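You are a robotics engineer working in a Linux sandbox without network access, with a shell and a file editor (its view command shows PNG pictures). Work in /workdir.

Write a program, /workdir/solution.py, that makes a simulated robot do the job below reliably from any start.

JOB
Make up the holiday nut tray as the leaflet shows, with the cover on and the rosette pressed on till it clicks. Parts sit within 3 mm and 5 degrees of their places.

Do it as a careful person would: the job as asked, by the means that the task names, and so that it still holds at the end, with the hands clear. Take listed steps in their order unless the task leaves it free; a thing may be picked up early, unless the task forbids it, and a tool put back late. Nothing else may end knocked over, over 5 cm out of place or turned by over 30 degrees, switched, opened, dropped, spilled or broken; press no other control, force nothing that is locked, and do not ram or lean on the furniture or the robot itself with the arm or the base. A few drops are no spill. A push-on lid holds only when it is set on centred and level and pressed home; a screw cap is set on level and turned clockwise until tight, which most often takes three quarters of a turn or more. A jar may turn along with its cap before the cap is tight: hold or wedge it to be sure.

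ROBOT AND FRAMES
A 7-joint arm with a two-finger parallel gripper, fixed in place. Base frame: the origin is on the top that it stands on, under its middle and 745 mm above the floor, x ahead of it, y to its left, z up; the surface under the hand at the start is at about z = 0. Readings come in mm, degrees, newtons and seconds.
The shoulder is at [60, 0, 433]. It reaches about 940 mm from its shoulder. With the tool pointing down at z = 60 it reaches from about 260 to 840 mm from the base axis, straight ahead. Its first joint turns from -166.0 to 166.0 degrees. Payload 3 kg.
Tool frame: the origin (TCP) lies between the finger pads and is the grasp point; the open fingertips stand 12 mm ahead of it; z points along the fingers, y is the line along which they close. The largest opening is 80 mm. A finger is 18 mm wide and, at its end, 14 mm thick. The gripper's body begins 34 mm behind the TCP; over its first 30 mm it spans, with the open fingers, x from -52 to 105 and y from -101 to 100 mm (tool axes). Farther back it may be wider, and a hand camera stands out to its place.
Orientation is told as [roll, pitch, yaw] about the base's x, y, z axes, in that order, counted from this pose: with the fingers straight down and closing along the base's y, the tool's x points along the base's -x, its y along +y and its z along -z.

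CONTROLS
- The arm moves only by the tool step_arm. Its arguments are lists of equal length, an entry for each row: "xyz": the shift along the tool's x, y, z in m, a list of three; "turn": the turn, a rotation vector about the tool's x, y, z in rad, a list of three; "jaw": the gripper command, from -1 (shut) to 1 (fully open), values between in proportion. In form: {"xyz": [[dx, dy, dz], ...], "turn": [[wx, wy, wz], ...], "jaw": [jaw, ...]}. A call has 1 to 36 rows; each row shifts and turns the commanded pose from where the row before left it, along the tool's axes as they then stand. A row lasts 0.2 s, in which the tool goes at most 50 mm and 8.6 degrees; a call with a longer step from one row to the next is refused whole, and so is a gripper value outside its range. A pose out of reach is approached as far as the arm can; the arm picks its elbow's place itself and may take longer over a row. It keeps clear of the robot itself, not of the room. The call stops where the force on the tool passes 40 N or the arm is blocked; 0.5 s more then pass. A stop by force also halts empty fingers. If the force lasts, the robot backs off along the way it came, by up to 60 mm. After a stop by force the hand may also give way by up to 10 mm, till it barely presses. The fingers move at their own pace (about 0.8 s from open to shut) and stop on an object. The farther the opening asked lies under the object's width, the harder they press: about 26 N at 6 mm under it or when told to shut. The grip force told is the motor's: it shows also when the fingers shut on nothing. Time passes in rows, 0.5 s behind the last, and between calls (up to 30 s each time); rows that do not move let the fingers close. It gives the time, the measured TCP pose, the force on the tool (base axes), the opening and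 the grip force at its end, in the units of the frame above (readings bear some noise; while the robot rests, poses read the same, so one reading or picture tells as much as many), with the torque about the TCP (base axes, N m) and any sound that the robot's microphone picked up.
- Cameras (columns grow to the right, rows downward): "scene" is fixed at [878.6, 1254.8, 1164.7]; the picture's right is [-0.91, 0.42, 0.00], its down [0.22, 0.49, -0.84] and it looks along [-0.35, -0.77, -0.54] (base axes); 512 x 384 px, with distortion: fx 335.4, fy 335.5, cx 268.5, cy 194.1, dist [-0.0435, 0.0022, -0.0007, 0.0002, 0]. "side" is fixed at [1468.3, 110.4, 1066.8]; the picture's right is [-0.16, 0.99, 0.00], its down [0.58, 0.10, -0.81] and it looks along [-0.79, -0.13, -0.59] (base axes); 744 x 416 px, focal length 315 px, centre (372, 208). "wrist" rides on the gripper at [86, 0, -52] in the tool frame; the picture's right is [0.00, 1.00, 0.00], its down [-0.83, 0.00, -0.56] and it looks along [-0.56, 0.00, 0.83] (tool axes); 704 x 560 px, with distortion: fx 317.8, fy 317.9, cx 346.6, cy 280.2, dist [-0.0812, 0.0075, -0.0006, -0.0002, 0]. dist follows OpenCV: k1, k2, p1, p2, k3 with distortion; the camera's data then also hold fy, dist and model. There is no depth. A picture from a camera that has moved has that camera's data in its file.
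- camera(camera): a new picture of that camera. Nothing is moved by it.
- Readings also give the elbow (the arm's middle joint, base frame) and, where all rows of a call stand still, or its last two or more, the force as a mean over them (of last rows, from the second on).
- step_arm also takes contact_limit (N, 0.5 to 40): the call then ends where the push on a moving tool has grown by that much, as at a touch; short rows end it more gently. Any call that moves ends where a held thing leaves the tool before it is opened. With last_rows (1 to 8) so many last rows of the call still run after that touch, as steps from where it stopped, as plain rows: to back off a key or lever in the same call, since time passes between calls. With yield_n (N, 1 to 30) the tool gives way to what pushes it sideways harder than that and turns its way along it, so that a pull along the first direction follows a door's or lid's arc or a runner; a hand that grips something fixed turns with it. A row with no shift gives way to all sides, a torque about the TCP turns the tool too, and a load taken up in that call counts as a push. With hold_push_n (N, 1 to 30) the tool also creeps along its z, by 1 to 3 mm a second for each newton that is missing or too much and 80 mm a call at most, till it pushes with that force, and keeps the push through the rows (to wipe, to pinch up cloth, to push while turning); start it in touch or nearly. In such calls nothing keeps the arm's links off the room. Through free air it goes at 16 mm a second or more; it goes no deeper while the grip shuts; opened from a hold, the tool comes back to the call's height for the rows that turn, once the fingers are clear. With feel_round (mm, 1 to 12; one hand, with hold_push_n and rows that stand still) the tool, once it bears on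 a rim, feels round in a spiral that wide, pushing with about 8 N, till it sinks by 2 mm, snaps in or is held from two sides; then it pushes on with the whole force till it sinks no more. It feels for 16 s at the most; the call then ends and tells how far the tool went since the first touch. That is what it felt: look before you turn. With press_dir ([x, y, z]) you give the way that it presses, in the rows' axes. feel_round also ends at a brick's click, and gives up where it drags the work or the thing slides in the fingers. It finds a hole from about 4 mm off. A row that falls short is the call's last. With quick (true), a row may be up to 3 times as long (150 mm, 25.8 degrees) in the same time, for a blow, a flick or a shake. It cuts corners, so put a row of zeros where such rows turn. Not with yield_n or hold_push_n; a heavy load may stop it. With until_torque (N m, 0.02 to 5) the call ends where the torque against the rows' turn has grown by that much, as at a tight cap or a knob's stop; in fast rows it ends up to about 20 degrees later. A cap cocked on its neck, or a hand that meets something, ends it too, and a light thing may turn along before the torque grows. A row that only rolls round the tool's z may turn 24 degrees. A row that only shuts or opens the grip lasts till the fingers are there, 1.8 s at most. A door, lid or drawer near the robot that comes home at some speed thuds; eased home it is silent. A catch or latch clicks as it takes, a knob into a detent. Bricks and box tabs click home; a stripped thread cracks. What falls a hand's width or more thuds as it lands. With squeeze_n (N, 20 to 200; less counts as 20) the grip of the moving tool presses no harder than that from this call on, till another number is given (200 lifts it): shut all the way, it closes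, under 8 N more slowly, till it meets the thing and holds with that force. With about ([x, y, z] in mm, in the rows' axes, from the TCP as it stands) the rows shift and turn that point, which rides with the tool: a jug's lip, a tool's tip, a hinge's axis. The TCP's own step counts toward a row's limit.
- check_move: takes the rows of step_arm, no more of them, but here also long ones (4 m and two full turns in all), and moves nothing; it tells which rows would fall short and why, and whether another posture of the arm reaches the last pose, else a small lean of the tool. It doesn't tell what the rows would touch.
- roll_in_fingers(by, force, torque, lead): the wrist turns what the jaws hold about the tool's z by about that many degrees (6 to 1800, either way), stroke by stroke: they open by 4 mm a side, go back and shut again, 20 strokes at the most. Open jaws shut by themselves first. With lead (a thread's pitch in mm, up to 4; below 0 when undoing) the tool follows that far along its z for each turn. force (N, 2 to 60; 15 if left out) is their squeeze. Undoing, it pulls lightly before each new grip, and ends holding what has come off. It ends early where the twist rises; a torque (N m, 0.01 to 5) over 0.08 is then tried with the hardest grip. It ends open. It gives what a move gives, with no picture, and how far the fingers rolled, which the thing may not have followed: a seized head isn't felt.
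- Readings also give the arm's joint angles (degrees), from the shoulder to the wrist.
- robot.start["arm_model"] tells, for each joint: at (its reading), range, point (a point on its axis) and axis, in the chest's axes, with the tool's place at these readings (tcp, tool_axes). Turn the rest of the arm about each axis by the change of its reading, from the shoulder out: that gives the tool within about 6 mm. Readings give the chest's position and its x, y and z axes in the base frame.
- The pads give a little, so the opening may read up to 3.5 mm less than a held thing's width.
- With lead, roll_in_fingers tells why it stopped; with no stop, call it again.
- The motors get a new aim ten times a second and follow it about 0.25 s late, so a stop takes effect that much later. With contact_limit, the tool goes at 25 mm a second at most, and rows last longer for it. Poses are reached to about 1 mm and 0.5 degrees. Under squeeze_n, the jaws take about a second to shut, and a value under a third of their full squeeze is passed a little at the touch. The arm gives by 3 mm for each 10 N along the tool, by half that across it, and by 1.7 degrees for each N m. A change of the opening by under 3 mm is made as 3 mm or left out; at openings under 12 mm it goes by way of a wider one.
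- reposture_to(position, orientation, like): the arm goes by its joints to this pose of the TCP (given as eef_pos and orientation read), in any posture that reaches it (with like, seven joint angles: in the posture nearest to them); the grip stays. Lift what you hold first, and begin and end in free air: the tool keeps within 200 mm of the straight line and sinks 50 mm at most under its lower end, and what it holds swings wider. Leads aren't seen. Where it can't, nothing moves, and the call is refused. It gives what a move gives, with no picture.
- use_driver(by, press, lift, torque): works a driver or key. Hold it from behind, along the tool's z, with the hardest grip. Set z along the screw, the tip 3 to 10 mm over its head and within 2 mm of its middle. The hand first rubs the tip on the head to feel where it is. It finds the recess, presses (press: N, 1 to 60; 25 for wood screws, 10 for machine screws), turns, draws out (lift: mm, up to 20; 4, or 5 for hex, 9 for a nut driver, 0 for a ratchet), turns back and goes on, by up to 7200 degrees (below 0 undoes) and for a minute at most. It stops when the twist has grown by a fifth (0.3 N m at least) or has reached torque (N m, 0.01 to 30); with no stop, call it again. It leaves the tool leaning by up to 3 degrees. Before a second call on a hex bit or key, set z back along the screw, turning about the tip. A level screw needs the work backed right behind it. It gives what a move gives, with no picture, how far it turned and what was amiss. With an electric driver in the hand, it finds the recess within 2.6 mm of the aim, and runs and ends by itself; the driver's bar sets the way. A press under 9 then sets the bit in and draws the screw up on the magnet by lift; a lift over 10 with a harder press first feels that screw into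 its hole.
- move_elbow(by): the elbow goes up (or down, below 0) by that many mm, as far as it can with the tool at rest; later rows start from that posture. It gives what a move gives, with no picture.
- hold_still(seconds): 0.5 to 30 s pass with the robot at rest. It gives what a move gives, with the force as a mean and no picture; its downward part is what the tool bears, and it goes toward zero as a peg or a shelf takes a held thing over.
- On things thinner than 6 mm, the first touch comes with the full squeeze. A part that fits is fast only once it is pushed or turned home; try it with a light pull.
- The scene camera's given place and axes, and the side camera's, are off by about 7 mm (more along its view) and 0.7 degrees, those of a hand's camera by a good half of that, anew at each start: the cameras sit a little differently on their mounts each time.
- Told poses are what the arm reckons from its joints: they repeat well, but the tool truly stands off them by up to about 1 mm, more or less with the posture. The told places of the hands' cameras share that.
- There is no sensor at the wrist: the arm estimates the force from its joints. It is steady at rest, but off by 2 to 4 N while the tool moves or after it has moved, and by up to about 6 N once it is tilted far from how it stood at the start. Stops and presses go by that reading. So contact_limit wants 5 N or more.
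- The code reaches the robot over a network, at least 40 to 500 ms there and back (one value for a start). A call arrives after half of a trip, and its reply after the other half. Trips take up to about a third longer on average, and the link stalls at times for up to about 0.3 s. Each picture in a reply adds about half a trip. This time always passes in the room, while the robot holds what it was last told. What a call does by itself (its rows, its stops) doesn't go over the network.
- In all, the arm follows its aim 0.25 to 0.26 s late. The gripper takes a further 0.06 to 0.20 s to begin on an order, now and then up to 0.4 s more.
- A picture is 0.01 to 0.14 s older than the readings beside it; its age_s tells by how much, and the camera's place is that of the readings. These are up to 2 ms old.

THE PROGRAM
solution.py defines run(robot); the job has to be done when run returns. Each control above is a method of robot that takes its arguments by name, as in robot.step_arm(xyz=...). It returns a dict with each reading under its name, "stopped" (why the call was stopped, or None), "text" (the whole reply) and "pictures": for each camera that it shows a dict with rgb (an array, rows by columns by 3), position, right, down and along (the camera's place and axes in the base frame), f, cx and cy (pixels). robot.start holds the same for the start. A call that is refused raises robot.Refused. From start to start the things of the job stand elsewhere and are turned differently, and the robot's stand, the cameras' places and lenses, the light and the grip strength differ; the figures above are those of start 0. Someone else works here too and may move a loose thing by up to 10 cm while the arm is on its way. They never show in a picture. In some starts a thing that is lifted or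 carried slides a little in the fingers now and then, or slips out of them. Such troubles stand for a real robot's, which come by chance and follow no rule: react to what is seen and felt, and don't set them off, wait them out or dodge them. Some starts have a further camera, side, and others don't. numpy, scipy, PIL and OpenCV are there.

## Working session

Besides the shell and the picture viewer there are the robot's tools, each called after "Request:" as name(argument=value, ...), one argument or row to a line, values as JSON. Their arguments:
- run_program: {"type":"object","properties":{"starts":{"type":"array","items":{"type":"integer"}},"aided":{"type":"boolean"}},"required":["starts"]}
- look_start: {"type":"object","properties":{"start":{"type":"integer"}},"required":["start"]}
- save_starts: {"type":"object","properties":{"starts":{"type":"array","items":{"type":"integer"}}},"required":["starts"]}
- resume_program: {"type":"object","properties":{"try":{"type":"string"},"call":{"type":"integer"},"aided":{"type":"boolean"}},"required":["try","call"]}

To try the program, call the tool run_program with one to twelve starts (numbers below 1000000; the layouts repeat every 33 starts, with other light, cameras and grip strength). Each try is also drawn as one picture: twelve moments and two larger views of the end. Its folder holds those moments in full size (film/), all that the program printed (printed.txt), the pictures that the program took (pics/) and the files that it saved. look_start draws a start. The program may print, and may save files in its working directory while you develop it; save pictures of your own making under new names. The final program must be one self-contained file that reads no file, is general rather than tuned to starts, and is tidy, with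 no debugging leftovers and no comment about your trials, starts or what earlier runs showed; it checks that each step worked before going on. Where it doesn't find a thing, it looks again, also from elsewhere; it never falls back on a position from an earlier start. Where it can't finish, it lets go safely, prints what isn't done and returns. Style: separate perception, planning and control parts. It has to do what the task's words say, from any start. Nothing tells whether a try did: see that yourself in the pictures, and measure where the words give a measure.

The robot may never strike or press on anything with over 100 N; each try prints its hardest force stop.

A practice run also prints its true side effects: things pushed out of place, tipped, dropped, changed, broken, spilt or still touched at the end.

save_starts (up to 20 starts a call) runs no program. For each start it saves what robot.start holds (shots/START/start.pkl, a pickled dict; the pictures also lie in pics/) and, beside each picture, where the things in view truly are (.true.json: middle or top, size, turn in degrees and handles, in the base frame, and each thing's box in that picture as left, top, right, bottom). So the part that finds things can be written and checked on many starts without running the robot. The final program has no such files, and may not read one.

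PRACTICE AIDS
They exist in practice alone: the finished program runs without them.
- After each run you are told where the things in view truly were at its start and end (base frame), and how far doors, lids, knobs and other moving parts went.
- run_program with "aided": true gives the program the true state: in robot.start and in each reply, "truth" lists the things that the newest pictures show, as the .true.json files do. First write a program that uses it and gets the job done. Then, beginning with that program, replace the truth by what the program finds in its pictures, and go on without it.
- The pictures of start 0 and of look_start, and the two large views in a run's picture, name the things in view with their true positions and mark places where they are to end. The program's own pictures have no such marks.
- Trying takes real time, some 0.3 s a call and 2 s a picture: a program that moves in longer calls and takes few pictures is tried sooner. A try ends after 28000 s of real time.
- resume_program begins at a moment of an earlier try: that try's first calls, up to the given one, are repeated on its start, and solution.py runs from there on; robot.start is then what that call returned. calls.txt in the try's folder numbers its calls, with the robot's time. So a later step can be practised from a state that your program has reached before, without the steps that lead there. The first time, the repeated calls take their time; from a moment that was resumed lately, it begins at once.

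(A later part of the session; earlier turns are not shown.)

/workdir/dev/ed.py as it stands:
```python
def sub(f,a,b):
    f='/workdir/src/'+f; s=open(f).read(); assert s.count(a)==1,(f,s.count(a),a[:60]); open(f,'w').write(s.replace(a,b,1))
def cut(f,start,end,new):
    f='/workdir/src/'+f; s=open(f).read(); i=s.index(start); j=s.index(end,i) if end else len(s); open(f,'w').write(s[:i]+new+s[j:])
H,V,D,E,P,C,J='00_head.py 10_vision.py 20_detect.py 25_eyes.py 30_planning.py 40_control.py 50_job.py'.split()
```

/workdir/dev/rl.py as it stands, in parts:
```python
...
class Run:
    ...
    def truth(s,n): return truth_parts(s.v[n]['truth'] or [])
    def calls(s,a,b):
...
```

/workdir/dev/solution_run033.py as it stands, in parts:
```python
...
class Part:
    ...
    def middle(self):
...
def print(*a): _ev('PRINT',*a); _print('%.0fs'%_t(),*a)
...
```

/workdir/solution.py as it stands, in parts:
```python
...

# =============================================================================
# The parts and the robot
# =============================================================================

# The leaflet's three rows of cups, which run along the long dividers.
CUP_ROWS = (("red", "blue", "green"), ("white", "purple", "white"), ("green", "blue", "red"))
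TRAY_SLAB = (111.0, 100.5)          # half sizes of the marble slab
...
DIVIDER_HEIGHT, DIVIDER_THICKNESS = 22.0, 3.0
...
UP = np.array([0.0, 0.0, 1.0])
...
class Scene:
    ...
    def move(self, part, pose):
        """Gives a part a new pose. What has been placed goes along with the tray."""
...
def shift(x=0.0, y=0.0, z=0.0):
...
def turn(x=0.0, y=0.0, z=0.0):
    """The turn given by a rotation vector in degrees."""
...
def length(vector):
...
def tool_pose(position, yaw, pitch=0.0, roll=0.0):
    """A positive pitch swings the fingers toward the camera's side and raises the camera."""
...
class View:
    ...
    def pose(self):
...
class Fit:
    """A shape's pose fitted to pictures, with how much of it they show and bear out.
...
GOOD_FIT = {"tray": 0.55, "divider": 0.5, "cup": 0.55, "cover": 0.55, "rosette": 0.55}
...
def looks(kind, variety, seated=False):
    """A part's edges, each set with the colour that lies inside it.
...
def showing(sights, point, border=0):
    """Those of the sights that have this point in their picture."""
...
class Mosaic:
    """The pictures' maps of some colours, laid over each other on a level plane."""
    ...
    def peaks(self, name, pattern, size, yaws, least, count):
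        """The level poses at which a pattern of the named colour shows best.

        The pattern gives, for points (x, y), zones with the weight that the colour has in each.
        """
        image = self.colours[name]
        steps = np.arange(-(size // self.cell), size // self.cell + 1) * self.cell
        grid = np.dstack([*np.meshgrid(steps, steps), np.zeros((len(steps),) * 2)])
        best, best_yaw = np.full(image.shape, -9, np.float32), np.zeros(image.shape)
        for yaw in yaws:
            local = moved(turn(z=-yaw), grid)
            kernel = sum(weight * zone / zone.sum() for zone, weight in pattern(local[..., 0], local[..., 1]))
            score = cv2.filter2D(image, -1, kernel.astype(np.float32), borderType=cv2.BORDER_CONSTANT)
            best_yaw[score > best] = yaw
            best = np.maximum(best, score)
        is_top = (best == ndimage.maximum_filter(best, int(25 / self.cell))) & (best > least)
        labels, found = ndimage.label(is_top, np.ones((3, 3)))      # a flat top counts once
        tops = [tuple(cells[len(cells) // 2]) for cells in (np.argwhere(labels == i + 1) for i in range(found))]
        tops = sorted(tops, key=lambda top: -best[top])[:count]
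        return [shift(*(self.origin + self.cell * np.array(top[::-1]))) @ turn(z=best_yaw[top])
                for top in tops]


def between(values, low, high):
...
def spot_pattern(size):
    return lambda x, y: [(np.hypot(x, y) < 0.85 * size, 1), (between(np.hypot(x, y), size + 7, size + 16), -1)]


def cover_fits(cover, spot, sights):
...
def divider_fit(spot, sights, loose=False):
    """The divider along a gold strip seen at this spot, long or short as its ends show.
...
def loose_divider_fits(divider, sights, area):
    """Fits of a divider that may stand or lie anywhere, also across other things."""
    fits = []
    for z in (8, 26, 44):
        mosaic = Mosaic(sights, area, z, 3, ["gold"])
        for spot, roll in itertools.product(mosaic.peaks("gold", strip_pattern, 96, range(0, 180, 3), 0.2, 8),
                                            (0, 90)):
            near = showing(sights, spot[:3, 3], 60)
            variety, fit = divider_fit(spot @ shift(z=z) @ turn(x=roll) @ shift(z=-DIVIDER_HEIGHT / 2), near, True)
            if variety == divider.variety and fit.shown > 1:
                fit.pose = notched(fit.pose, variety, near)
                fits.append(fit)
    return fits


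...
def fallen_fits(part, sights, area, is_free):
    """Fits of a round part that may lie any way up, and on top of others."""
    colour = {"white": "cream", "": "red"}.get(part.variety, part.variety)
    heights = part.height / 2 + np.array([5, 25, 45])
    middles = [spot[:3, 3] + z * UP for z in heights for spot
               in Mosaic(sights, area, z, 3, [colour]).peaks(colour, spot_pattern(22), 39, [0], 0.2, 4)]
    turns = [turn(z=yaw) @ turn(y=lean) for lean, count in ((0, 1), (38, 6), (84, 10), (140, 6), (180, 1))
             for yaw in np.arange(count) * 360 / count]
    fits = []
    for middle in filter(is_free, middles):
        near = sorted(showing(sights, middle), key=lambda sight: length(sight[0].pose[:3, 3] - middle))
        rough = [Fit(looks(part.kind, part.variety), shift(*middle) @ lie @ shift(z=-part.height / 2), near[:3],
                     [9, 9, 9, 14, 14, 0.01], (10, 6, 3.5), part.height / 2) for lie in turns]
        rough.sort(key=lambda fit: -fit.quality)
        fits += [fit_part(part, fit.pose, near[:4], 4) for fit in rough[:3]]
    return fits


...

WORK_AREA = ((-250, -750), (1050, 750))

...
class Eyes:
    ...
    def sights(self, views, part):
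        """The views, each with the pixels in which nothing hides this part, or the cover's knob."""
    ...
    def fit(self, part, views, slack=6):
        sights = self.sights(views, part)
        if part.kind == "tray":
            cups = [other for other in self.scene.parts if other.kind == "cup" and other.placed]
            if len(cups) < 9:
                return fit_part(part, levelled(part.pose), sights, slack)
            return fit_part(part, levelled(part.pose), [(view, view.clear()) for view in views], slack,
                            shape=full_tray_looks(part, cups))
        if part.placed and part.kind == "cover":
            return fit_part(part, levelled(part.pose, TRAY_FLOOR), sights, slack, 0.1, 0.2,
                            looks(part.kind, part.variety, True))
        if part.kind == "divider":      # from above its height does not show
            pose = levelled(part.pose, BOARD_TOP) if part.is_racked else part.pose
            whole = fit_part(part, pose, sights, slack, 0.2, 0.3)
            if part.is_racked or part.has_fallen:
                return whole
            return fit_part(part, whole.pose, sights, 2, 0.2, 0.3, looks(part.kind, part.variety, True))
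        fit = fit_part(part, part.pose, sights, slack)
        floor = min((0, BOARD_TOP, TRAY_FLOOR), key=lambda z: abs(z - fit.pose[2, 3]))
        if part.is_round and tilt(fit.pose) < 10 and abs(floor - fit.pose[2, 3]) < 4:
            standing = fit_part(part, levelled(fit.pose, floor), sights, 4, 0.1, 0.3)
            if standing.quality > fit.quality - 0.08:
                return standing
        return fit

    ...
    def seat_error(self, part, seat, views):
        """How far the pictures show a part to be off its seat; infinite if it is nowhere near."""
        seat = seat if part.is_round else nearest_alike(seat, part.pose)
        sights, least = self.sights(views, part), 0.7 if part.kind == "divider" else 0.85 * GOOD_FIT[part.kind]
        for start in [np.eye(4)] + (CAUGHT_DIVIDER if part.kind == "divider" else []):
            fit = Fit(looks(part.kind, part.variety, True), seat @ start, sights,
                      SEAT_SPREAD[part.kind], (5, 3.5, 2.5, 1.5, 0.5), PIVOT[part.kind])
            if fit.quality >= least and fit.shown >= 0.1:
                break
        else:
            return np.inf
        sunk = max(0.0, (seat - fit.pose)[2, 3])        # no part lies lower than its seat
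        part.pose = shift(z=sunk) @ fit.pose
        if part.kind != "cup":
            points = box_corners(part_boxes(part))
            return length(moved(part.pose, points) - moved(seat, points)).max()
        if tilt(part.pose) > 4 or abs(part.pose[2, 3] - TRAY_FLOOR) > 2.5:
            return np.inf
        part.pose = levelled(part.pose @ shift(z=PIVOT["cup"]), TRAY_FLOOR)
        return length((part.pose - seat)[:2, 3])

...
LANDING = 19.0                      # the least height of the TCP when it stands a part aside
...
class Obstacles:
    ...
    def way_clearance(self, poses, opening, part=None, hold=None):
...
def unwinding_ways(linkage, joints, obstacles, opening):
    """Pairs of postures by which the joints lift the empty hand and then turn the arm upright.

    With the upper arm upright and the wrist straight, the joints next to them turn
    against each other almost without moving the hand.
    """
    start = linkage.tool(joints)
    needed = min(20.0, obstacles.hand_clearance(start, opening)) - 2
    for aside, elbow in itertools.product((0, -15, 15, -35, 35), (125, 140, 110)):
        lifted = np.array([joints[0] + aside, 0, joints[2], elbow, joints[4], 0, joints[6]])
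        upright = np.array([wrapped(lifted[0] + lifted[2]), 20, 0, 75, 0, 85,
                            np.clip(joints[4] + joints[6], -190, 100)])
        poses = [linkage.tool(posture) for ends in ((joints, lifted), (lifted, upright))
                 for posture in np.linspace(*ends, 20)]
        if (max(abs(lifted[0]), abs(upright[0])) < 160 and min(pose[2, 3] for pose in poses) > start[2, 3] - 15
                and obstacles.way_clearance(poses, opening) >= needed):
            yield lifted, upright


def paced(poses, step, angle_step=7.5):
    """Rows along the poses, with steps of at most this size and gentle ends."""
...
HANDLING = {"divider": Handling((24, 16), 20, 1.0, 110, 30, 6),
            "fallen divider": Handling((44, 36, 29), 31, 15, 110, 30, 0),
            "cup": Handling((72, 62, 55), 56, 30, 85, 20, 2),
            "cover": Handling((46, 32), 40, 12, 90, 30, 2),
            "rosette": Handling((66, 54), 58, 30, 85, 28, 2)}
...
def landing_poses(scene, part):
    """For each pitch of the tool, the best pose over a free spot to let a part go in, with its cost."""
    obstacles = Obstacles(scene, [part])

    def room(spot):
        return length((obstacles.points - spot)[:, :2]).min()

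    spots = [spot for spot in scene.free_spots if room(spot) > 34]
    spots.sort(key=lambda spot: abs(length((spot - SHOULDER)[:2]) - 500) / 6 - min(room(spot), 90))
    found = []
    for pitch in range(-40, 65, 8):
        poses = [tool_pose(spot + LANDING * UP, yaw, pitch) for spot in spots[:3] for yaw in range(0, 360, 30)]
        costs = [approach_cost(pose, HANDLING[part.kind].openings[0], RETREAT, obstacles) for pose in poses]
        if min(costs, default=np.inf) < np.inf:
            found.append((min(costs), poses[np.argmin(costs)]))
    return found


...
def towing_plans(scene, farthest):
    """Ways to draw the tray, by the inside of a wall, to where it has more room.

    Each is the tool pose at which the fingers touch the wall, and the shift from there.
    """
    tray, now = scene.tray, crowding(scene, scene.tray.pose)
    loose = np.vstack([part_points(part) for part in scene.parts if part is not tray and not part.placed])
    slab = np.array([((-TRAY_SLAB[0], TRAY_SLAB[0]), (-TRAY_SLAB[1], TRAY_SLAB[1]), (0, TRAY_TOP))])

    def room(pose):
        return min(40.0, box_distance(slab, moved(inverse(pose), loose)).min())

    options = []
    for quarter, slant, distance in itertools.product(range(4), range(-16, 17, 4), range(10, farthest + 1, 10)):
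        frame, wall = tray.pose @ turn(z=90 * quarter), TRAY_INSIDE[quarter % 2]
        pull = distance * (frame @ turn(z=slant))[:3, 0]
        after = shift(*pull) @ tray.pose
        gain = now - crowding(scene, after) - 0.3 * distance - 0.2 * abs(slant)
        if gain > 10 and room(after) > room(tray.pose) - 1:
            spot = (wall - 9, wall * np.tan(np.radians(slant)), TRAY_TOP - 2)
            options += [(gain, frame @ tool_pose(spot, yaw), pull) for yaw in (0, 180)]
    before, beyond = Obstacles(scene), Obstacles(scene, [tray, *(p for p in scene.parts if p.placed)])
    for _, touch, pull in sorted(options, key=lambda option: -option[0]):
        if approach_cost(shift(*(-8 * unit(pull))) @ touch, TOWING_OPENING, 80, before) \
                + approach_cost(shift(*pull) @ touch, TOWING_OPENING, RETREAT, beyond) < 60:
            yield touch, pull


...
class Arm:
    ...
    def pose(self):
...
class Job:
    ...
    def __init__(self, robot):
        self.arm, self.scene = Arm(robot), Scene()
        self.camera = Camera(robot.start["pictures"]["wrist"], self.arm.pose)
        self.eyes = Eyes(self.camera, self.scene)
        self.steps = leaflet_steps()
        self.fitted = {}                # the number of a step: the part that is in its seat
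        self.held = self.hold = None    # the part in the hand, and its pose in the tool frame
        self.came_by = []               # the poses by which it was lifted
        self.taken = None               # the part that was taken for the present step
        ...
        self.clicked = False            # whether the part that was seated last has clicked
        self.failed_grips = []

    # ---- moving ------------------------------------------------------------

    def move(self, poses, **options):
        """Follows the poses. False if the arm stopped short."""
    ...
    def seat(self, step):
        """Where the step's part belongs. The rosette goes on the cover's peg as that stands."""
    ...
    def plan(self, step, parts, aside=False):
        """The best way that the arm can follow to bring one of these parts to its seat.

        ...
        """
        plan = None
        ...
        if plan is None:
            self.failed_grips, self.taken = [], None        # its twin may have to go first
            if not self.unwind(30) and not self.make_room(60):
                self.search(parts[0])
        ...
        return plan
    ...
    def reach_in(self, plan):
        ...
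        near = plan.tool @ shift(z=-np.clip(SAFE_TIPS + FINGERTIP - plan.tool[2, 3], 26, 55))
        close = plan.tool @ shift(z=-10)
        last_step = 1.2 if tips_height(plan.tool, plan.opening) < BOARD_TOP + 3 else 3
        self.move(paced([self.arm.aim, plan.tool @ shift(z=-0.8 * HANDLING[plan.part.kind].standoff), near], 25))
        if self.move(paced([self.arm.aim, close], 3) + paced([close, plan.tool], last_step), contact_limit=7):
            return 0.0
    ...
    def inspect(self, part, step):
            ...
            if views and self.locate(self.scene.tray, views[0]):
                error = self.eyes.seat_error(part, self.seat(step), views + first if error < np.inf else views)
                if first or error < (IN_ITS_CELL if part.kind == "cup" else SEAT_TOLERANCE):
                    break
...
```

Request:
run_program(
  starts=[55,56,60,62,63,76],
  aided=true,
)

```text
start 55: the program ran to its end; ended at 841 s after 416 calls; force stops 0; side effects: none; picture: runs/033_start55/film.png
truly, at the start (base frame, mm): marble tray middle [441.0, 47.0, 18.0], turned -57.0 degrees; long divider middle [605.0, 159.0, 19.0], turned -45.0 degrees; short divider middle [381.0, -115.0, 19.0], turned -45.0 degrees; long divider middle [578.0, 132.0, 19.0], turned -45.0 degrees; short divider middle [354.0, -142.0, 19.0], turned -45.0 degrees; hazelnut cup middle [687.0, 339.0, 27.0], turned -55.0 degrees; chickpea cup middle [540.0, 491.0, 19.0], turned 62.0 degrees; pistachio cup middle [766.0, 107.0, 24.0], turned -169.0 degrees; raisin cup middle [556.0, 289.0, 27.0], turned -131.0 degrees; turkish delight cup middle [689.0, 137.0, 27.0], turned 136.0 degrees; raisin cup middle [771.0, 205.0, 27.0], turned -135.0 degrees;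 pistachio cup middle [736.0, 400.0, 27.0], turned -58.0 degrees; chickpea cup middle [844.0, 242.0, 27.0], turned 137.0 degrees; hazelnut cup middle [585.0, 394.0, 19.0], turned -35.0 degrees; tray cover middle [223.0, -223.0, 42.0], turned -135.0 degrees; rosette middle [268.0, -29.0, 19.0], turned -135.0 degrees
truly, at the end (base frame, mm): marble tray middle [441.0, 47.0, 18.0], turned -57.0 degrees; long divider middle [465.0, 63.0, 25.0], turned -57.0 degrees; short divider middle [459.0, 20.0, 25.0], turned -147.0 degrees; long divider middle [416.0, 32.0, 25.0], turned -57.0 degrees; short divider middle [424.0, 75.0, 25.0], turned 33.0 degrees; hazelnut cup middle [427.0, -36.0, 33.0], turned -92.0 degrees; chickpea cup middle [488.0, 77.0, 33.0], turned 24.0 degrees; pistachio cup middle [522.0, 25.0, 33.0], turned -176.0 degrees; raisin cup middle [405.0, 101.0, 33.0], turned -118.0 degrees; turkish delight cup middle [440.0, 47.0, 33.0], turned 129.0 degrees; raisin cup middle [475.0, -7.0, 33.0], turned -132.0 degrees; pistachio cup middle [358.0, 70.0, 33.0], turned -75.0 degrees; chickpea cup middle [393.0, 16.0, 33.0], turned 20.0 degrees; hazelnut cup middle [453.0, 131.0, 33.0], turned -53.0 degrees; tray cover middle [442.0, 47.0, 48.0], turned -57.0 degrees; rosette middle [442.0, 47.0, 85.0], turned -123.0 degrees
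840s The tray is made up.
JUDGE OK worst 2.0 
calls 415 pics 65 cpu 108

start 56: the program ran to its end; ended at 683 s after 377 calls; force stops 0; side effects: none; picture: runs/033_start56/film.png
truly, at the start (base frame, mm): marble tray middle [471.0, 17.0, 18.0], turned -135.0 degrees; long divider middle [605.0, 158.0, 19.0], turned -45.0 degrees; short divider middle [381.0, -115.0, 19.0], turned -45.0 degrees; long divider middle [578.0, 132.0, 19.0], turned -45.0 degrees; short divider middle [354.0, -142.0, 19.0], turned -45.0 degrees; hazelnut cup middle [711.0, 264.0, 27.0], turned -135.0 degrees; chickpea cup middle [494.0, 452.0, 19.0], turned 52.0 degrees; pistachio cup middle [720.0, 134.0, 27.0], turned 90.0 degrees; raisin cup middle [537.0, 304.0, 24.0], turned -39.0 degrees; turkish delight cup middle [851.0, 243.0, 27.0], turned -118.0 degrees; raisin cup middle [771.0, 204.0, 27.0], turned -135.0 degrees; pistachio cup middle [768.0, 321.0, 27.0], turned -135.0 degrees; chickpea cup middle [646.0, 194.0, 27.0], turned -124.0 degrees; hazelnut cup middle [708.0, 388.0, 27.0], turned -6.0 degrees; tray cover middle [223.0, -223.0, 42.0], turned -135.0 degrees; rosette middle [268.0, -29.0, 19.0], turned -135.0 degrees
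truly, at the end (base frame, mm): marble tray middle [471.0, 17.0, 18.0], turned -135.0 degrees; long divider middle [451.0, 37.0, 25.0], turned -135.0 degrees; short divider middle [449.0, -6.0, 25.0], turned -45.0 degrees; long divider middle [491.0, -3.0, 25.0], turned 45.0 degrees; short divider middle [494.0, 40.0, 25.0], turned -45.0 degrees; hazelnut cup middle [386.0, 13.0, 33.0], turned -162.0 degrees; chickpea cup middle [429.0, 57.0, 33.0], turned 17.0 degrees; pistachio cup middle [466.0, -68.0, 33.0], turned 24.0 degrees; raisin cup middle [517.0, 61.0, 33.0], turned -65.0 degrees; turkish delight cup middle [471.0, 18.0, 33.0], turned 148.0 degrees; raisin cup middle [425.0, -27.0, 33.0], turned -120.0 degrees; pistachio cup middle [476.0, 102.0, 33.0], turned -150.0 degrees; chickpea cup middle [512.0, -23.0, 33.0], turned -149.0 degrees; hazelnut cup middle [557.0, 22.0, 33.0], turned -29.0 degrees; tray cover middle [471.0, 18.0, 48.0], turned -135.0 degrees; rosette middle [471.0, 18.0, 85.0], turned -130.0 degrees
270s Setback: the fingers met something on the way to the red cup.
682s The tray is made up.
JUDGE OK worst 1.7 
calls 376 pics 62 cpu 106

start 60: the program ran to its end; ended at 667 s after 394 calls; force stops 0; side effects: none; picture: runs/033_start60/film.png
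truly, at the start (base frame, mm): marble tray middle [435.0, 55.0, 18.0], turned -136.0 degrees; long divider middle [605.0, 158.0, 19.0], turned -45.0 degrees; short divider middle [381.0, -115.0, 19.0], turned -45.0 degrees; long divider middle [578.0, 132.0, 19.0], turned -45.0 degrees; short divider middle [354.0, -142.0, 19.0], turned -45.0 degrees; hazelnut cup middle [711.0, 264.0, 27.0], turned -135.0 degrees; chickpea cup middle [651.0, 327.0, 27.0], turned 30.0 degrees; pistachio cup middle [715.0, 148.0, 27.0], turned -135.0 degrees; raisin cup middle [595.0, 268.0, 27.0], turned -135.0 degrees; turkish delight cup middle [851.0, 277.0, 27.0], turned -151.0 degrees; raisin cup middle [760.0, 200.0, 27.0], turned -9.0 degrees; pistachio cup middle [781.0, 308.0, 27.0], turned 145.0 degrees; chickpea cup middle [644.0, 204.0, 27.0], turned 31.0 degrees; hazelnut cup middle [485.0, 431.0, 19.0], turned 81.0 degrees; tray cover middle [223.0, -223.0, 42.0], turned -135.0 degrees; rosette middle [268.0, -29.0, 19.0], turned -135.0 degrees
truly, at the end (base frame, mm): marble tray middle [435.0, 55.0, 18.0], turned -136.0 degrees; long divider middle [455.0, 35.0, 25.0], turned 44.0 degrees; short divider middle [413.0, 33.0, 25.0], turned -46.0 degrees; long divider middle [415.0, 76.0, 25.0], turned -136.0 degrees; short divider middle [458.0, 78.0, 25.0], turned -46.0 degrees; hazelnut cup middle [349.0, 52.0, 33.0], turned -151.0 degrees; chickpea cup middle [475.0, 15.0, 33.0], turned 4.0 degrees; pistachio cup middle [428.0, -30.0, 33.0], turned -151.0 degrees; raisin cup middle [389.0, 12.0, 33.0], turned -152.0 degrees; turkish delight cup middle [436.0, 56.0, 33.0], turned 113.0 degrees; raisin cup middle [481.0, 100.0, 33.0], turned -15.0 degrees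; pistachio cup middle [440.0, 141.0, 33.0], turned 139.0 degrees; chickpea cup middle [395.0, 97.0, 33.0], turned 25.0 degrees; hazelnut cup middle [522.0, 59.0, 33.0], turned 45.0 degrees; tray cover middle [435.0, 57.0, 48.0], turned -136.0 degrees; rosette middle [435.0, 57.0, 85.0], turned -120.0 degrees
368s Setback: the fingers did not close on the white cup.
667s The tray is made up.
JUDGE OK worst 2.0 
calls 393 pics 64 cpu 114

start 62: the program ran to its end; ended at 735 s after 385 calls; force stops 0; side effects: none; picture: runs/033_start62/film.png
truly, at the start (base frame, mm): marble tray middle [462.0, 36.0, 18.0], turned 138.0 degrees; long divider middle [605.0, 159.0, 19.0], turned -45.0 degrees; short divider middle [381.0, -115.0, 19.0], turned -45.0 degrees; long divider middle [578.0, 132.0, 19.0], turned -45.0 degrees; short divider middle [354.0, -142.0, 19.0], turned -45.0 degrees; hazelnut cup middle [696.0, 265.0, 27.0], turned -74.0 degrees; chickpea cup middle [664.0, 429.0, 24.0], turned -48.0 degrees; pistachio cup middle [728.0, 119.0, 27.0], turned 62.0 degrees; raisin cup middle [506.0, 272.0, 24.0], turned 36.0 degrees; turkish delight cup middle [873.0, 252.0, 27.0], turned 97.0 degrees; raisin cup middle [816.0, 166.0, 25.0], turned 67.0 degrees; pistachio cup middle [788.0, 328.0, 27.0], turned 138.0 degrees; chickpea cup middle [655.0, 182.0, 27.0], turned -92.0 degrees; hazelnut cup middle [611.0, 349.0, 27.0], turned -103.0 degrees; tray cover middle [223.0, -223.0, 42.0], turned -135.0 degrees; rosette middle [268.0, -29.0, 19.0], turned -135.0 degrees
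truly, at the end (base frame, mm): marble tray middle [463.0, 36.0, 18.0], turned 138.0 degrees; long divider middle [443.0, 15.0, 25.0], turned -42.0 degrees; short divider middle [439.0, 58.0, 25.0], turned -132.0 degrees; long divider middle [482.0, 58.0, 25.0], turned -42.0 degrees; short divider middle [487.0, 15.0, 25.0], turned 48.0 degrees; hazelnut cup middle [453.0, 121.0, 33.0], turned -73.0 degrees; chickpea cup middle [424.0, -6.0, 33.0], turned -81.0 degrees; pistachio cup middle [376.0, 38.0, 33.0], turned 60.0 degrees; raisin cup middle [511.0, -7.0, 33.0], turned 23.0 degrees; turkish delight cup middle [463.0, 37.0, 33.0], turned -5.0 degrees; raisin cup middle [416.0, 79.0, 33.0], turned 7.0 degrees; pistachio cup middle [547.0, 36.0, 33.0], turned 135.0 degrees; chickpea cup middle [501.0, 80.0, 33.0], turned -103.0 degrees; hazelnut cup middle [472.0, -49.0, 33.0], turned -147.0 degrees; tray cover middle [463.0, 37.0, 48.0], turned -42.0 degrees; rosette middle [463.0, 37.0, 85.0], turned -117.0 degrees
300s Setback: the red cup slipped out of the fingers.
734s The tray is made up.
JUDGE OK worst 2.0 
calls 384 pics 65 cpu 97

start 63: the program ran to its end; ended at 697 s after 390 calls; force stops 0; side effects: none; picture: runs/033_start63/film.png
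truly, at the start (base frame, mm): marble tray middle [472.0, 84.0, 18.0], turned -134.0 degrees; long divider middle [605.0, 229.0, 19.0], turned -45.0 degrees; short divider middle [381.0, -44.0, 19.0], turned -45.0 degrees; long divider middle [578.0, 202.0, 19.0], turned -45.0 degrees; short divider middle [354.0, -71.0, 19.0], turned -45.0 degrees; hazelnut cup middle [766.0, 170.0, 23.0], turned -81.0 degrees; chickpea cup middle [631.0, 415.0, 27.0], turned 28.0 degrees; pistachio cup middle [696.0, 225.0, 27.0], turned -141.0 degrees; raisin cup middle [723.0, 444.0, 27.0], turned 21.0 degrees; turkish delight cup middle [828.0, 332.0, 27.0], turned -135.0 degrees; raisin cup middle [771.0, 275.0, 27.0], turned -135.0 degrees; pistachio cup middle [796.0, 399.0, 27.0], turned -167.0 degrees; chickpea cup middle [627.0, 278.0, 27.0], turned 59.0 degrees; hazelnut cup middle [538.0, 459.0, 19.0], turned -106.0 degrees; tray cover middle [223.0, -153.0, 42.0], turned -135.0 degrees; rosette middle [270.0, 57.0, 19.0], turned 55.0 degrees
truly, at the end (base frame, mm): marble tray middle [472.0, 84.0, 18.0], turned -134.0 degrees; long divider middle [493.0, 64.0, 25.0], turned -134.0 degrees; short divider middle [450.0, 61.0, 25.0], turned -44.0 degrees; long divider middle [452.0, 104.0, 25.0], turned -134.0 degrees; short divider middle [494.0, 107.0, 25.0], turned -44.0 degrees; hazelnut cup middle [386.0, 79.0, 33.0], turned -105.0 degrees; chickpea cup middle [514.0, 45.0, 33.0], turned -6.0 degrees; pistachio cup middle [467.0, -1.0, 33.0], turned -166.0 degrees; raisin cup middle [427.0, 38.0, 33.0], turned -64.0 degrees; turkish delight cup middle [473.0, 84.0, 33.0], turned 150.0 degrees; raisin cup middle [518.0, 129.0, 33.0], turned -149.0 degrees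; pistachio cup middle [475.0, 169.0, 33.0], turned 138.0 degrees; chickpea cup middle [431.0, 124.0, 33.0], turned 52.0 degrees; hazelnut cup middle [557.0, 89.0, 33.0], turned -141.0 degrees; tray cover middle [473.0, 84.0, 48.0], turned -134.0 degrees; rosette middle [473.0, 84.0, 85.0], turned 51.0 degrees
696s The tray is made up.
JUDGE OK worst 1.9 
calls 389 pics 63 cpu 95

start 76: the program ran to its end; ended at 705 s after 422 calls; force stops 0; side effects: none; picture: runs/033_start76/film.png
truly, at the start (base frame, mm): marble tray middle [496.0, 10.0, 18.0], turned -135.0 degrees; long divider middle [605.0, 159.0, 19.0], turned -45.0 degrees; short divider middle [381.0, -115.0, 19.0], turned -45.0 degrees; long divider middle [578.0, 132.0, 19.0], turned -45.0 degrees; short divider middle [354.0, -142.0, 19.0], turned -45.0 degrees; hazelnut cup middle [711.0, 265.0, 27.0], turned -135.0 degrees; chickpea cup middle [708.0, 381.0, 27.0], turned -135.0 degrees; pistachio cup middle [706.0, 132.0, 27.0], turned 15.0 degrees; raisin cup middle [638.0, 207.0, 27.0], turned 15.0 degrees; turkish delight cup middle [829.0, 284.0, 27.0], turned -179.0 degrees; raisin cup middle [757.0, 202.0, 27.0], turned 58.0 degrees; pistachio cup middle [768.0, 321.0, 27.0], turned -135.0 degrees; chickpea cup middle [668.0, 316.0, 27.0], turned -142.0 degrees; hazelnut cup middle [560.0, 396.0, 19.0], turned -54.0 degrees; tray cover middle [223.0, -223.0, 42.0], turned -135.0 degrees; leaflet middle [656.0, -164.0, 133.0], turned -137.0 degrees
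truly, at the end (base frame, mm): marble tray middle [496.0, 10.0, 18.0], turned -135.0 degrees; long divider middle [517.0, -10.0, 25.0], turned -135.0 degrees; short divider middle [474.0, -13.0, 25.0], turned -45.0 degrees; long divider middle [476.0, 31.0, 25.0], turned -135.0 degrees; short divider middle [519.0, 34.0, 25.0], turned -45.0 degrees; hazelnut cup middle [410.0, 6.0, 33.0], turned -166.0 degrees; chickpea cup middle [457.0, 51.0, 33.0], turned -150.0 degrees; pistachio cup middle [491.0, -75.0, 33.0], turned -10.0 degrees; raisin cup middle [541.0, 55.0, 33.0], turned 9.0 degrees; turkish delight cup middle [497.0, 10.0, 33.0], turned 86.0 degrees; raisin cup middle [451.0, -34.0, 33.0], turned 48.0 degrees; pistachio cup middle [501.0, 97.0, 33.0], turned -110.0 degrees; chickpea cup middle [538.0, -30.0, 33.0], turned -177.0 degrees; hazelnut cup middle [581.0, 16.0, 33.0], turned -89.0 degrees; tray cover middle [497.0, 11.0, 48.0], turned -135.0 degrees; rosette middle [497.0, 11.0, 85.0], turned 150.0 degrees
218s The short divider does not show clearly in the fingers.
244s Setback: the short divider caught on the way into its place.
591s Setback: the red cup slipped out of the fingers.
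704s The tray is made up.
JUDGE OK worst 1.7 
calls 421 pics 68 cpu 110
```

```bash
cd /workdir; cp solution.py dev/solution_run033.py; W=190 ./ev 033_start56 252 285; echo; W=190 ./ev 033_start60 345 385; echo; W=210 ./ev 033_start76 195 275
```

```text
 260.8 #136 fit red cup q0.94 [0.92,0.95] shown1.00 moved [0.8,0.3,0.4,0.2,-0.7,0] err[1,1.2,0] tilt 0.0/0
 260.8 #137 plan red cup cost23 [704,22,45,-12,0,0] -> [498,3,51,-18,0,0] 72
 266.2 #139 stop row 9: contact [713.3,266,58.2] F [0.1,-0.1,-0.4] gap 71.8
 270.0 #140 PRINT Setback: the fingers met something on the way to the red cup.
 271.9 #142 plan red cup cost26 [757,31,46,-11,-8,0] -> [498,3,53,-18,-10,0] 72
 279.4 #145 fit red cup q0.95 [0.94,0.95] shown1.00 moved [0.9,-0.1,0.8,0.5,-1.6,0] err[0.5,1.8,0.1] tilt 0.0/0
 279.4 #145 fit red cup q0.00 [0,0] shown1.00 moved [0,0,0,0,0,0] err[14,-59.8,0] tilt 0.0/0
 279.4 #145 recognise red cup True 1 [698.5,327.5,27.2] err[0.5,1.5,0.2] tilt 0.6/0
 279.4 #146 plan red cup cost27 [757,31,45,9,0,0] -> [498,3,51,-18,0,0] 72

 345.0 #192 fit tray q0.96 [0.96] shown0.52 moved [0.3,-0.1,-0.1,0,0,0] err[0.7,-0.1,0.4] tilt 0.0/0 dyaw 0.2
 345.0 #192 SITS green cup 1.3 q0.95 [0.95,0.95] shown1.00 [0.3,-1.1,0.3,0.3,0.2,0] err[0.4,0.1,0.6] tilt 0.4/0
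 345.0 #193 plan white cup cost22 [598,27,45,-17,0,-2] -> [433,13,51,-39,0,0] 72
 354.4 #196 fit white cup q0.95 [0.95,0.95] shown1.00 moved [-1.5,0.3,1.9,1.4,1.8,0] err[-0.9,-0.4,1.8] tilt 1.6/0
 354.4 #197 plan white cup cost21 [598,27,47,-37,2,-1] -> [433,13,51,-39,0,0] 72
 368.0 #201 PRINT Setback: the fingers did not close on the white cup.
 370.1 #203 plan white cup cost20 [728,16,46,-36,2,0] -> [433,13,51,-39,0,0] 72
 377.8 #206 fit white cup q0.90 [0.84,0.95] shown1.00 moved [-0.2,0.7,1.6,1,0.1,0] err[-0.7,0.6,2.2] tilt 2.1/0
 377.8 #207 plan white cup cost20 [728,16,47,-36,2,0] -> [433,13,51,-39,0,0] 72

 201.7 #110 fit tray q0.95 [0.95] shown0.85 moved [-0.2,0.1,0.1,0,0,0] err[0.3,1,0.4] tilt 0.0/0 dyaw 0.0
 201.7 #110 SITS short divider 1.2 q0.95 [0.95] shown0.69 [-0.1,0,0.8,0,0.3,0] err[-0.1,0.6,1.2] tilt 0.3/0 dyaw 0.0
 201.7 #111 plan short divider cost-146 [340,-20,25,-26,0,1] -> [413,-1,31,-43,0,0] 24
 206.3 #114 fit short divider q0.86 [0.98,0.67,0.94] shown0.71 moved [-0.2,-0.8,0.4,0.7,0.2,0.1] err[1.5,0.6,0] tilt 0.0/0 dyaw 0.0
 206.3 #114 fit rosette q0.00 [0] shown0.00 moved [0,0,1.4,0.5,0.7,0] err[0.2,-0.4,0] tilt 0.0/0
 206.3 #115 plan short divider cost-155 [341,-19,25,-26,0,0] -> [413,-1,31,-43,0,0] 24
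 218.3 #122 hand short divider q0.27 [0.32,0,0.5] slid [0.5,0.8,0,0,0,0.3] doubt [0.1,0.1,0.5,0.1,0.1,0.1] err[1,0,14.2] tilt 0.1/1 dyaw 0.4 gap 1.9
 218.3 #122 PRINT The short divider does not show clearly in the fingers.
 218.3 #122 fit tray q0.96 [0.96] shown0.66 moved [-0.7,0.7,0.4,0,0,0] err[1.3,1,0.8] tilt 0.0/0 dyaw 0.0
 219.8 #124 stop row 30: contact [473.7,-11.7,54.8] F [0.4,-2.8,1.7] gap 1.9
 227.7 #126 stop row 31: contact [472.9,-11.3,47.3] F [-2.2,-0.3,2.7] gap 1.9
 238.1 #130 stop row 15: contact [427,-58.6,66.7] F [0,-0.4,1.2] gap 1.9
 244.2 #131 PRESS finger_force: 30.4 joint angles: [-1,31.9,3,148.9,55.4,-2,-8.8] elbow: [296.9,0,657.9] joints allow a turn about the tool's z of: [140,-310] chest position: [-0.1,-0.1,433] chest axes: [[1,0,0
 244.2 #131 PRINT Setback: the short divider caught on the way into its place.
 248.4 #136 hand short divider q0.65 [0.86,0.43,0.67] slid [0.1,0.7,0,0,0,-0.1] doubt [0.1,0.1,0.5,0.1,0.1,0.1] err[1.3,0.4,-0.3] tilt 0.1/0 dyaw -0.1 gap 1.9
 248.4 #136 fit tray q0.97 [0.97] shown0.73 moved [-0.3,0.1,-0.1,0,0,0] err[1.5,1.1,0.7] tilt 0.0/0 dyaw 0.0
 265.0 #141 stop row 11: contact [473.1,-11.3,46] F [-3.2,-0.4,1.6] gap 1.9
 273.8 #146 fit tray q0.96 [0.96] shown0.83 moved [0.4,-0.5,-0.2,0,0,0] err[0.8,1.1,0.5] tilt 0.0/0 dyaw 0.0
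 273.8 #146 SITS short divider 0.3 q0.95 [0.95] shown0.69 [0,0,0.1,0,-0.1,0] err[0.2,1.5,0.6] tilt 0.1/0 dyaw 0.0
 273.8 #147 plan red cup cost20 [639,38,36,32,0,0] -> [523,2,52,33,0,0] 72
```

```bash
cd /workdir/dev && python3 - <<'EOF' | cut -c1-190
from rl import *
R=Run('033_start60'); R.calls(195,202)
for n in (196,206):
    print([(str(p),p.middle.round()) for p in R.truth(n) if p.variety=='white'])
EOF
```

```text
195 354.4 11 {} [594.6, 271.1, 127.5] [-2.2, 0.4, 10.0] F [2.4, 0.1, 0.5] T [-0.24, 0.22, 0.05] gap 71.7  
198 360.1 6 {} [595.1, 268.3, 71.0] [-1.0, 1.6, -10.0] F [1.3, 0.9, -0.6] T [-0.27, 0.09, 0.14] gap 71.7  
199 363.0 12 {'contact_limit': 7} [594.6, 268.3, 45.3] [-1.0, 1.6, -9.9] F [2.2, 0.0, 0.5] T [-0.05, 0.32, 0.17] gap 71.7  
200 366.6 1 {'squeeze_n': 20} [594.6, 268.3, 45.1] [-1.0, 1.6, -9.9] F [2.1, 0.1, 0.4] T [-0.05, 0.31, 0.18] gap 0.0  
201 368.0 1 {} [594.6, 268.3, 45.1] [-1.0, 1.6, -9.9] F [2.0, 0.0, 0.4] T [-0.04, 0.3, 0.17] gap 71.7  
202 370.1 8 {} [594.5, 267.5, 128.7] [-1.0, 1.5, -9.9] F [0.9, 0.6, 0.4] T [-0.14, 0.05, -0.02] gap 71.7  
[('white cup', array([595., 268.,  27.])), ('white cup', array([760., 200.,  27.]))]
[('white cup', array([639., 315.,  27.])), ('white cup', array([760., 200.,  27.]))]
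```

```bash
cd /workdir/dev && cat > e1.py <<'EOF'
from ed import *
sub(J,'''            self.failed_grips, self.taken = [], None        # its twin may have to go first
''','''            self.failed_grips = []
            if length((parts[0].middle - self.scene.tray.middle)[:2]) > TRAY_SLAB[0]:
                self.taken = None       # its twin may go first, which leaves more room
''')
sub(D,'''        tops = [tuple(cells[len(cells) // 2]) for cells in (np.argwhere(labels == i + 1) for i in range(found))]
        tops = sorted(tops, key=lambda top: -best[top])[:count]
''','''        flats = [np.argwhere(labels == label + 1) for label in range(found)]
        tops = sorted((tuple(flat[len(flat) // 2]) for flat in flats), key=lambda top: -best[top])[:count]
''')
sub(D,'''    return lambda x, y: [(np.hypot(x, y) < 0.85 * size, 1), (between(np.hypot(x, y), size + 7, size + 16), -1)]
''','''    return lambda x, y: [(np.hypot(x, y) < 0.85 * size, 1),
                         (between(np.hypot(x, y), size + 7, size + 16), -1)]
''')
cut(D,'''        mosaic = Mosaic(sights, area, z, 3, ["gold"])
        for spot, roll''','''            if variety == divider.variety and''','''        mosaic = Mosaic(sights, area, z, 3, ["gold"])
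        spots = mosaic.peaks("gold", strip_pattern, 96, range(0, 180, 3), 0.2, 8)
        for spot, roll in itertools.product(spots, (0, 90)):
            near = showing(sights, spot[:3, 3], 60)
            start = spot @ shift(z=z) @ turn(x=roll) @ shift(z=-DIVIDER_HEIGHT / 2)
            variety, fit = divider_fit(start, near, loose=True)
''')
sub(D,'''        rough = [Fit(looks(part.kind, part.variety), shift(*middle) @ lie @ shift(z=-part.height / 2), near[:3],
                     [9, 9, 9, 14, 14, 0.01], (10, 6, 3.5), part.height / 2) for lie in turns]
''','''        rough = [Fit(looks(part.kind, part.variety), shift(*middle) @ lie @ shift(z=-part.height / 2),
                     near[:3], [9, 9, 9, 14, 14, 0.01], (10, 6, 3.5), part.height / 2) for lie in turns]
''')
sub(E,'''        sights, least = self.sights(views, part), 0.7 if part.kind == "divider" else 0.85 * GOOD_FIT[part.kind]
''','''        sights = self.sights(views, part)
        least = 0.7 if part.kind == "divider" else 0.85 * GOOD_FIT[part.kind]
''')
sub(P,'''        if (max(abs(lifted[0]), abs(upright[0])) < 160 and min(pose[2, 3] for pose in poses) > start[2, 3] - 15
                and obstacles.way_clearance(poses, opening) >= needed):
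''','''        sinks = start[2, 3] - min(pose[2, 3] for pose in poses)
        if (max(abs(lifted[0]), abs(upright[0])) < 160 and sinks < 15
                and obstacles.way_clearance(poses, opening) >= needed):
''')
sub(P,'''        poses = [tool_pose(spot + LANDING * UP, yaw, pitch) for spot in spots[:3] for yaw in range(0, 360, 30)]
''','''        poses = [tool_pose(spot + LANDING * UP, yaw, pitch)
                 for spot in spots[:3] for yaw in range(0, 360, 30)]
''')
sub(P,'''    options = []
    for quarter, slant, distance in itertools.product(range(4), range(-16, 17, 4), range(10, farthest + 1, 10)):
''','''    options, distances = [], range(10, farthest + 1, 10)
    for quarter, slant, distance in itertools.product(range(4), range(-16, 17, 4), distances):
''')
sub(J,'''        close = plan.tool @ shift(z=-10)
''','''        lined_up = plan.tool @ shift(z=-0.8 * HANDLING[plan.part.kind].standoff)
        close = plan.tool @ shift(z=-10)
''')
sub(J,'''        self.move(paced([self.arm.aim, plan.tool @ shift(z=-0.8 * HANDLING[plan.part.kind].standoff), near], 25))
''','''        self.move(paced([self.arm.aim, lined_up, near], 25))
''')
sub(J,'''                error = self.eyes.seat_error(part, self.seat(step), views + first if error < np.inf else views)
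''','''                both = views + first if error < np.inf else views
                error = self.eyes.seat_error(part, self.seat(step), both)
''')
sub(E,'''WORK_AREA = ((-250''','''# =============================================================================
# Perception: keeping track of the scene
# =============================================================================

WORK_AREA = ((-250''')
EOF
python3 e1.py && cd .. && ./mk && awk 'length>110 {print FILENAME":"FNR}' src/*.py; cat dev/build.py; cat dev/drop.txt >> solution.py; sed -i 's/^ATTEMPTS=6/ATTEMPTS=9/' solution.py
```

```text
2509 lines
"""python3 dev/build.py [extra files...]: concatenates src/*.py (or the named files) into solution.py"""
import sys,glob
files=sys.argv[1:] or sorted(glob.glob('src/*.py'))
open('solution.py','w').write('\n\n'.join(open(f).read() for f in files))
print(files, len(open('solution.py').read().splitlines()),'lines')
```

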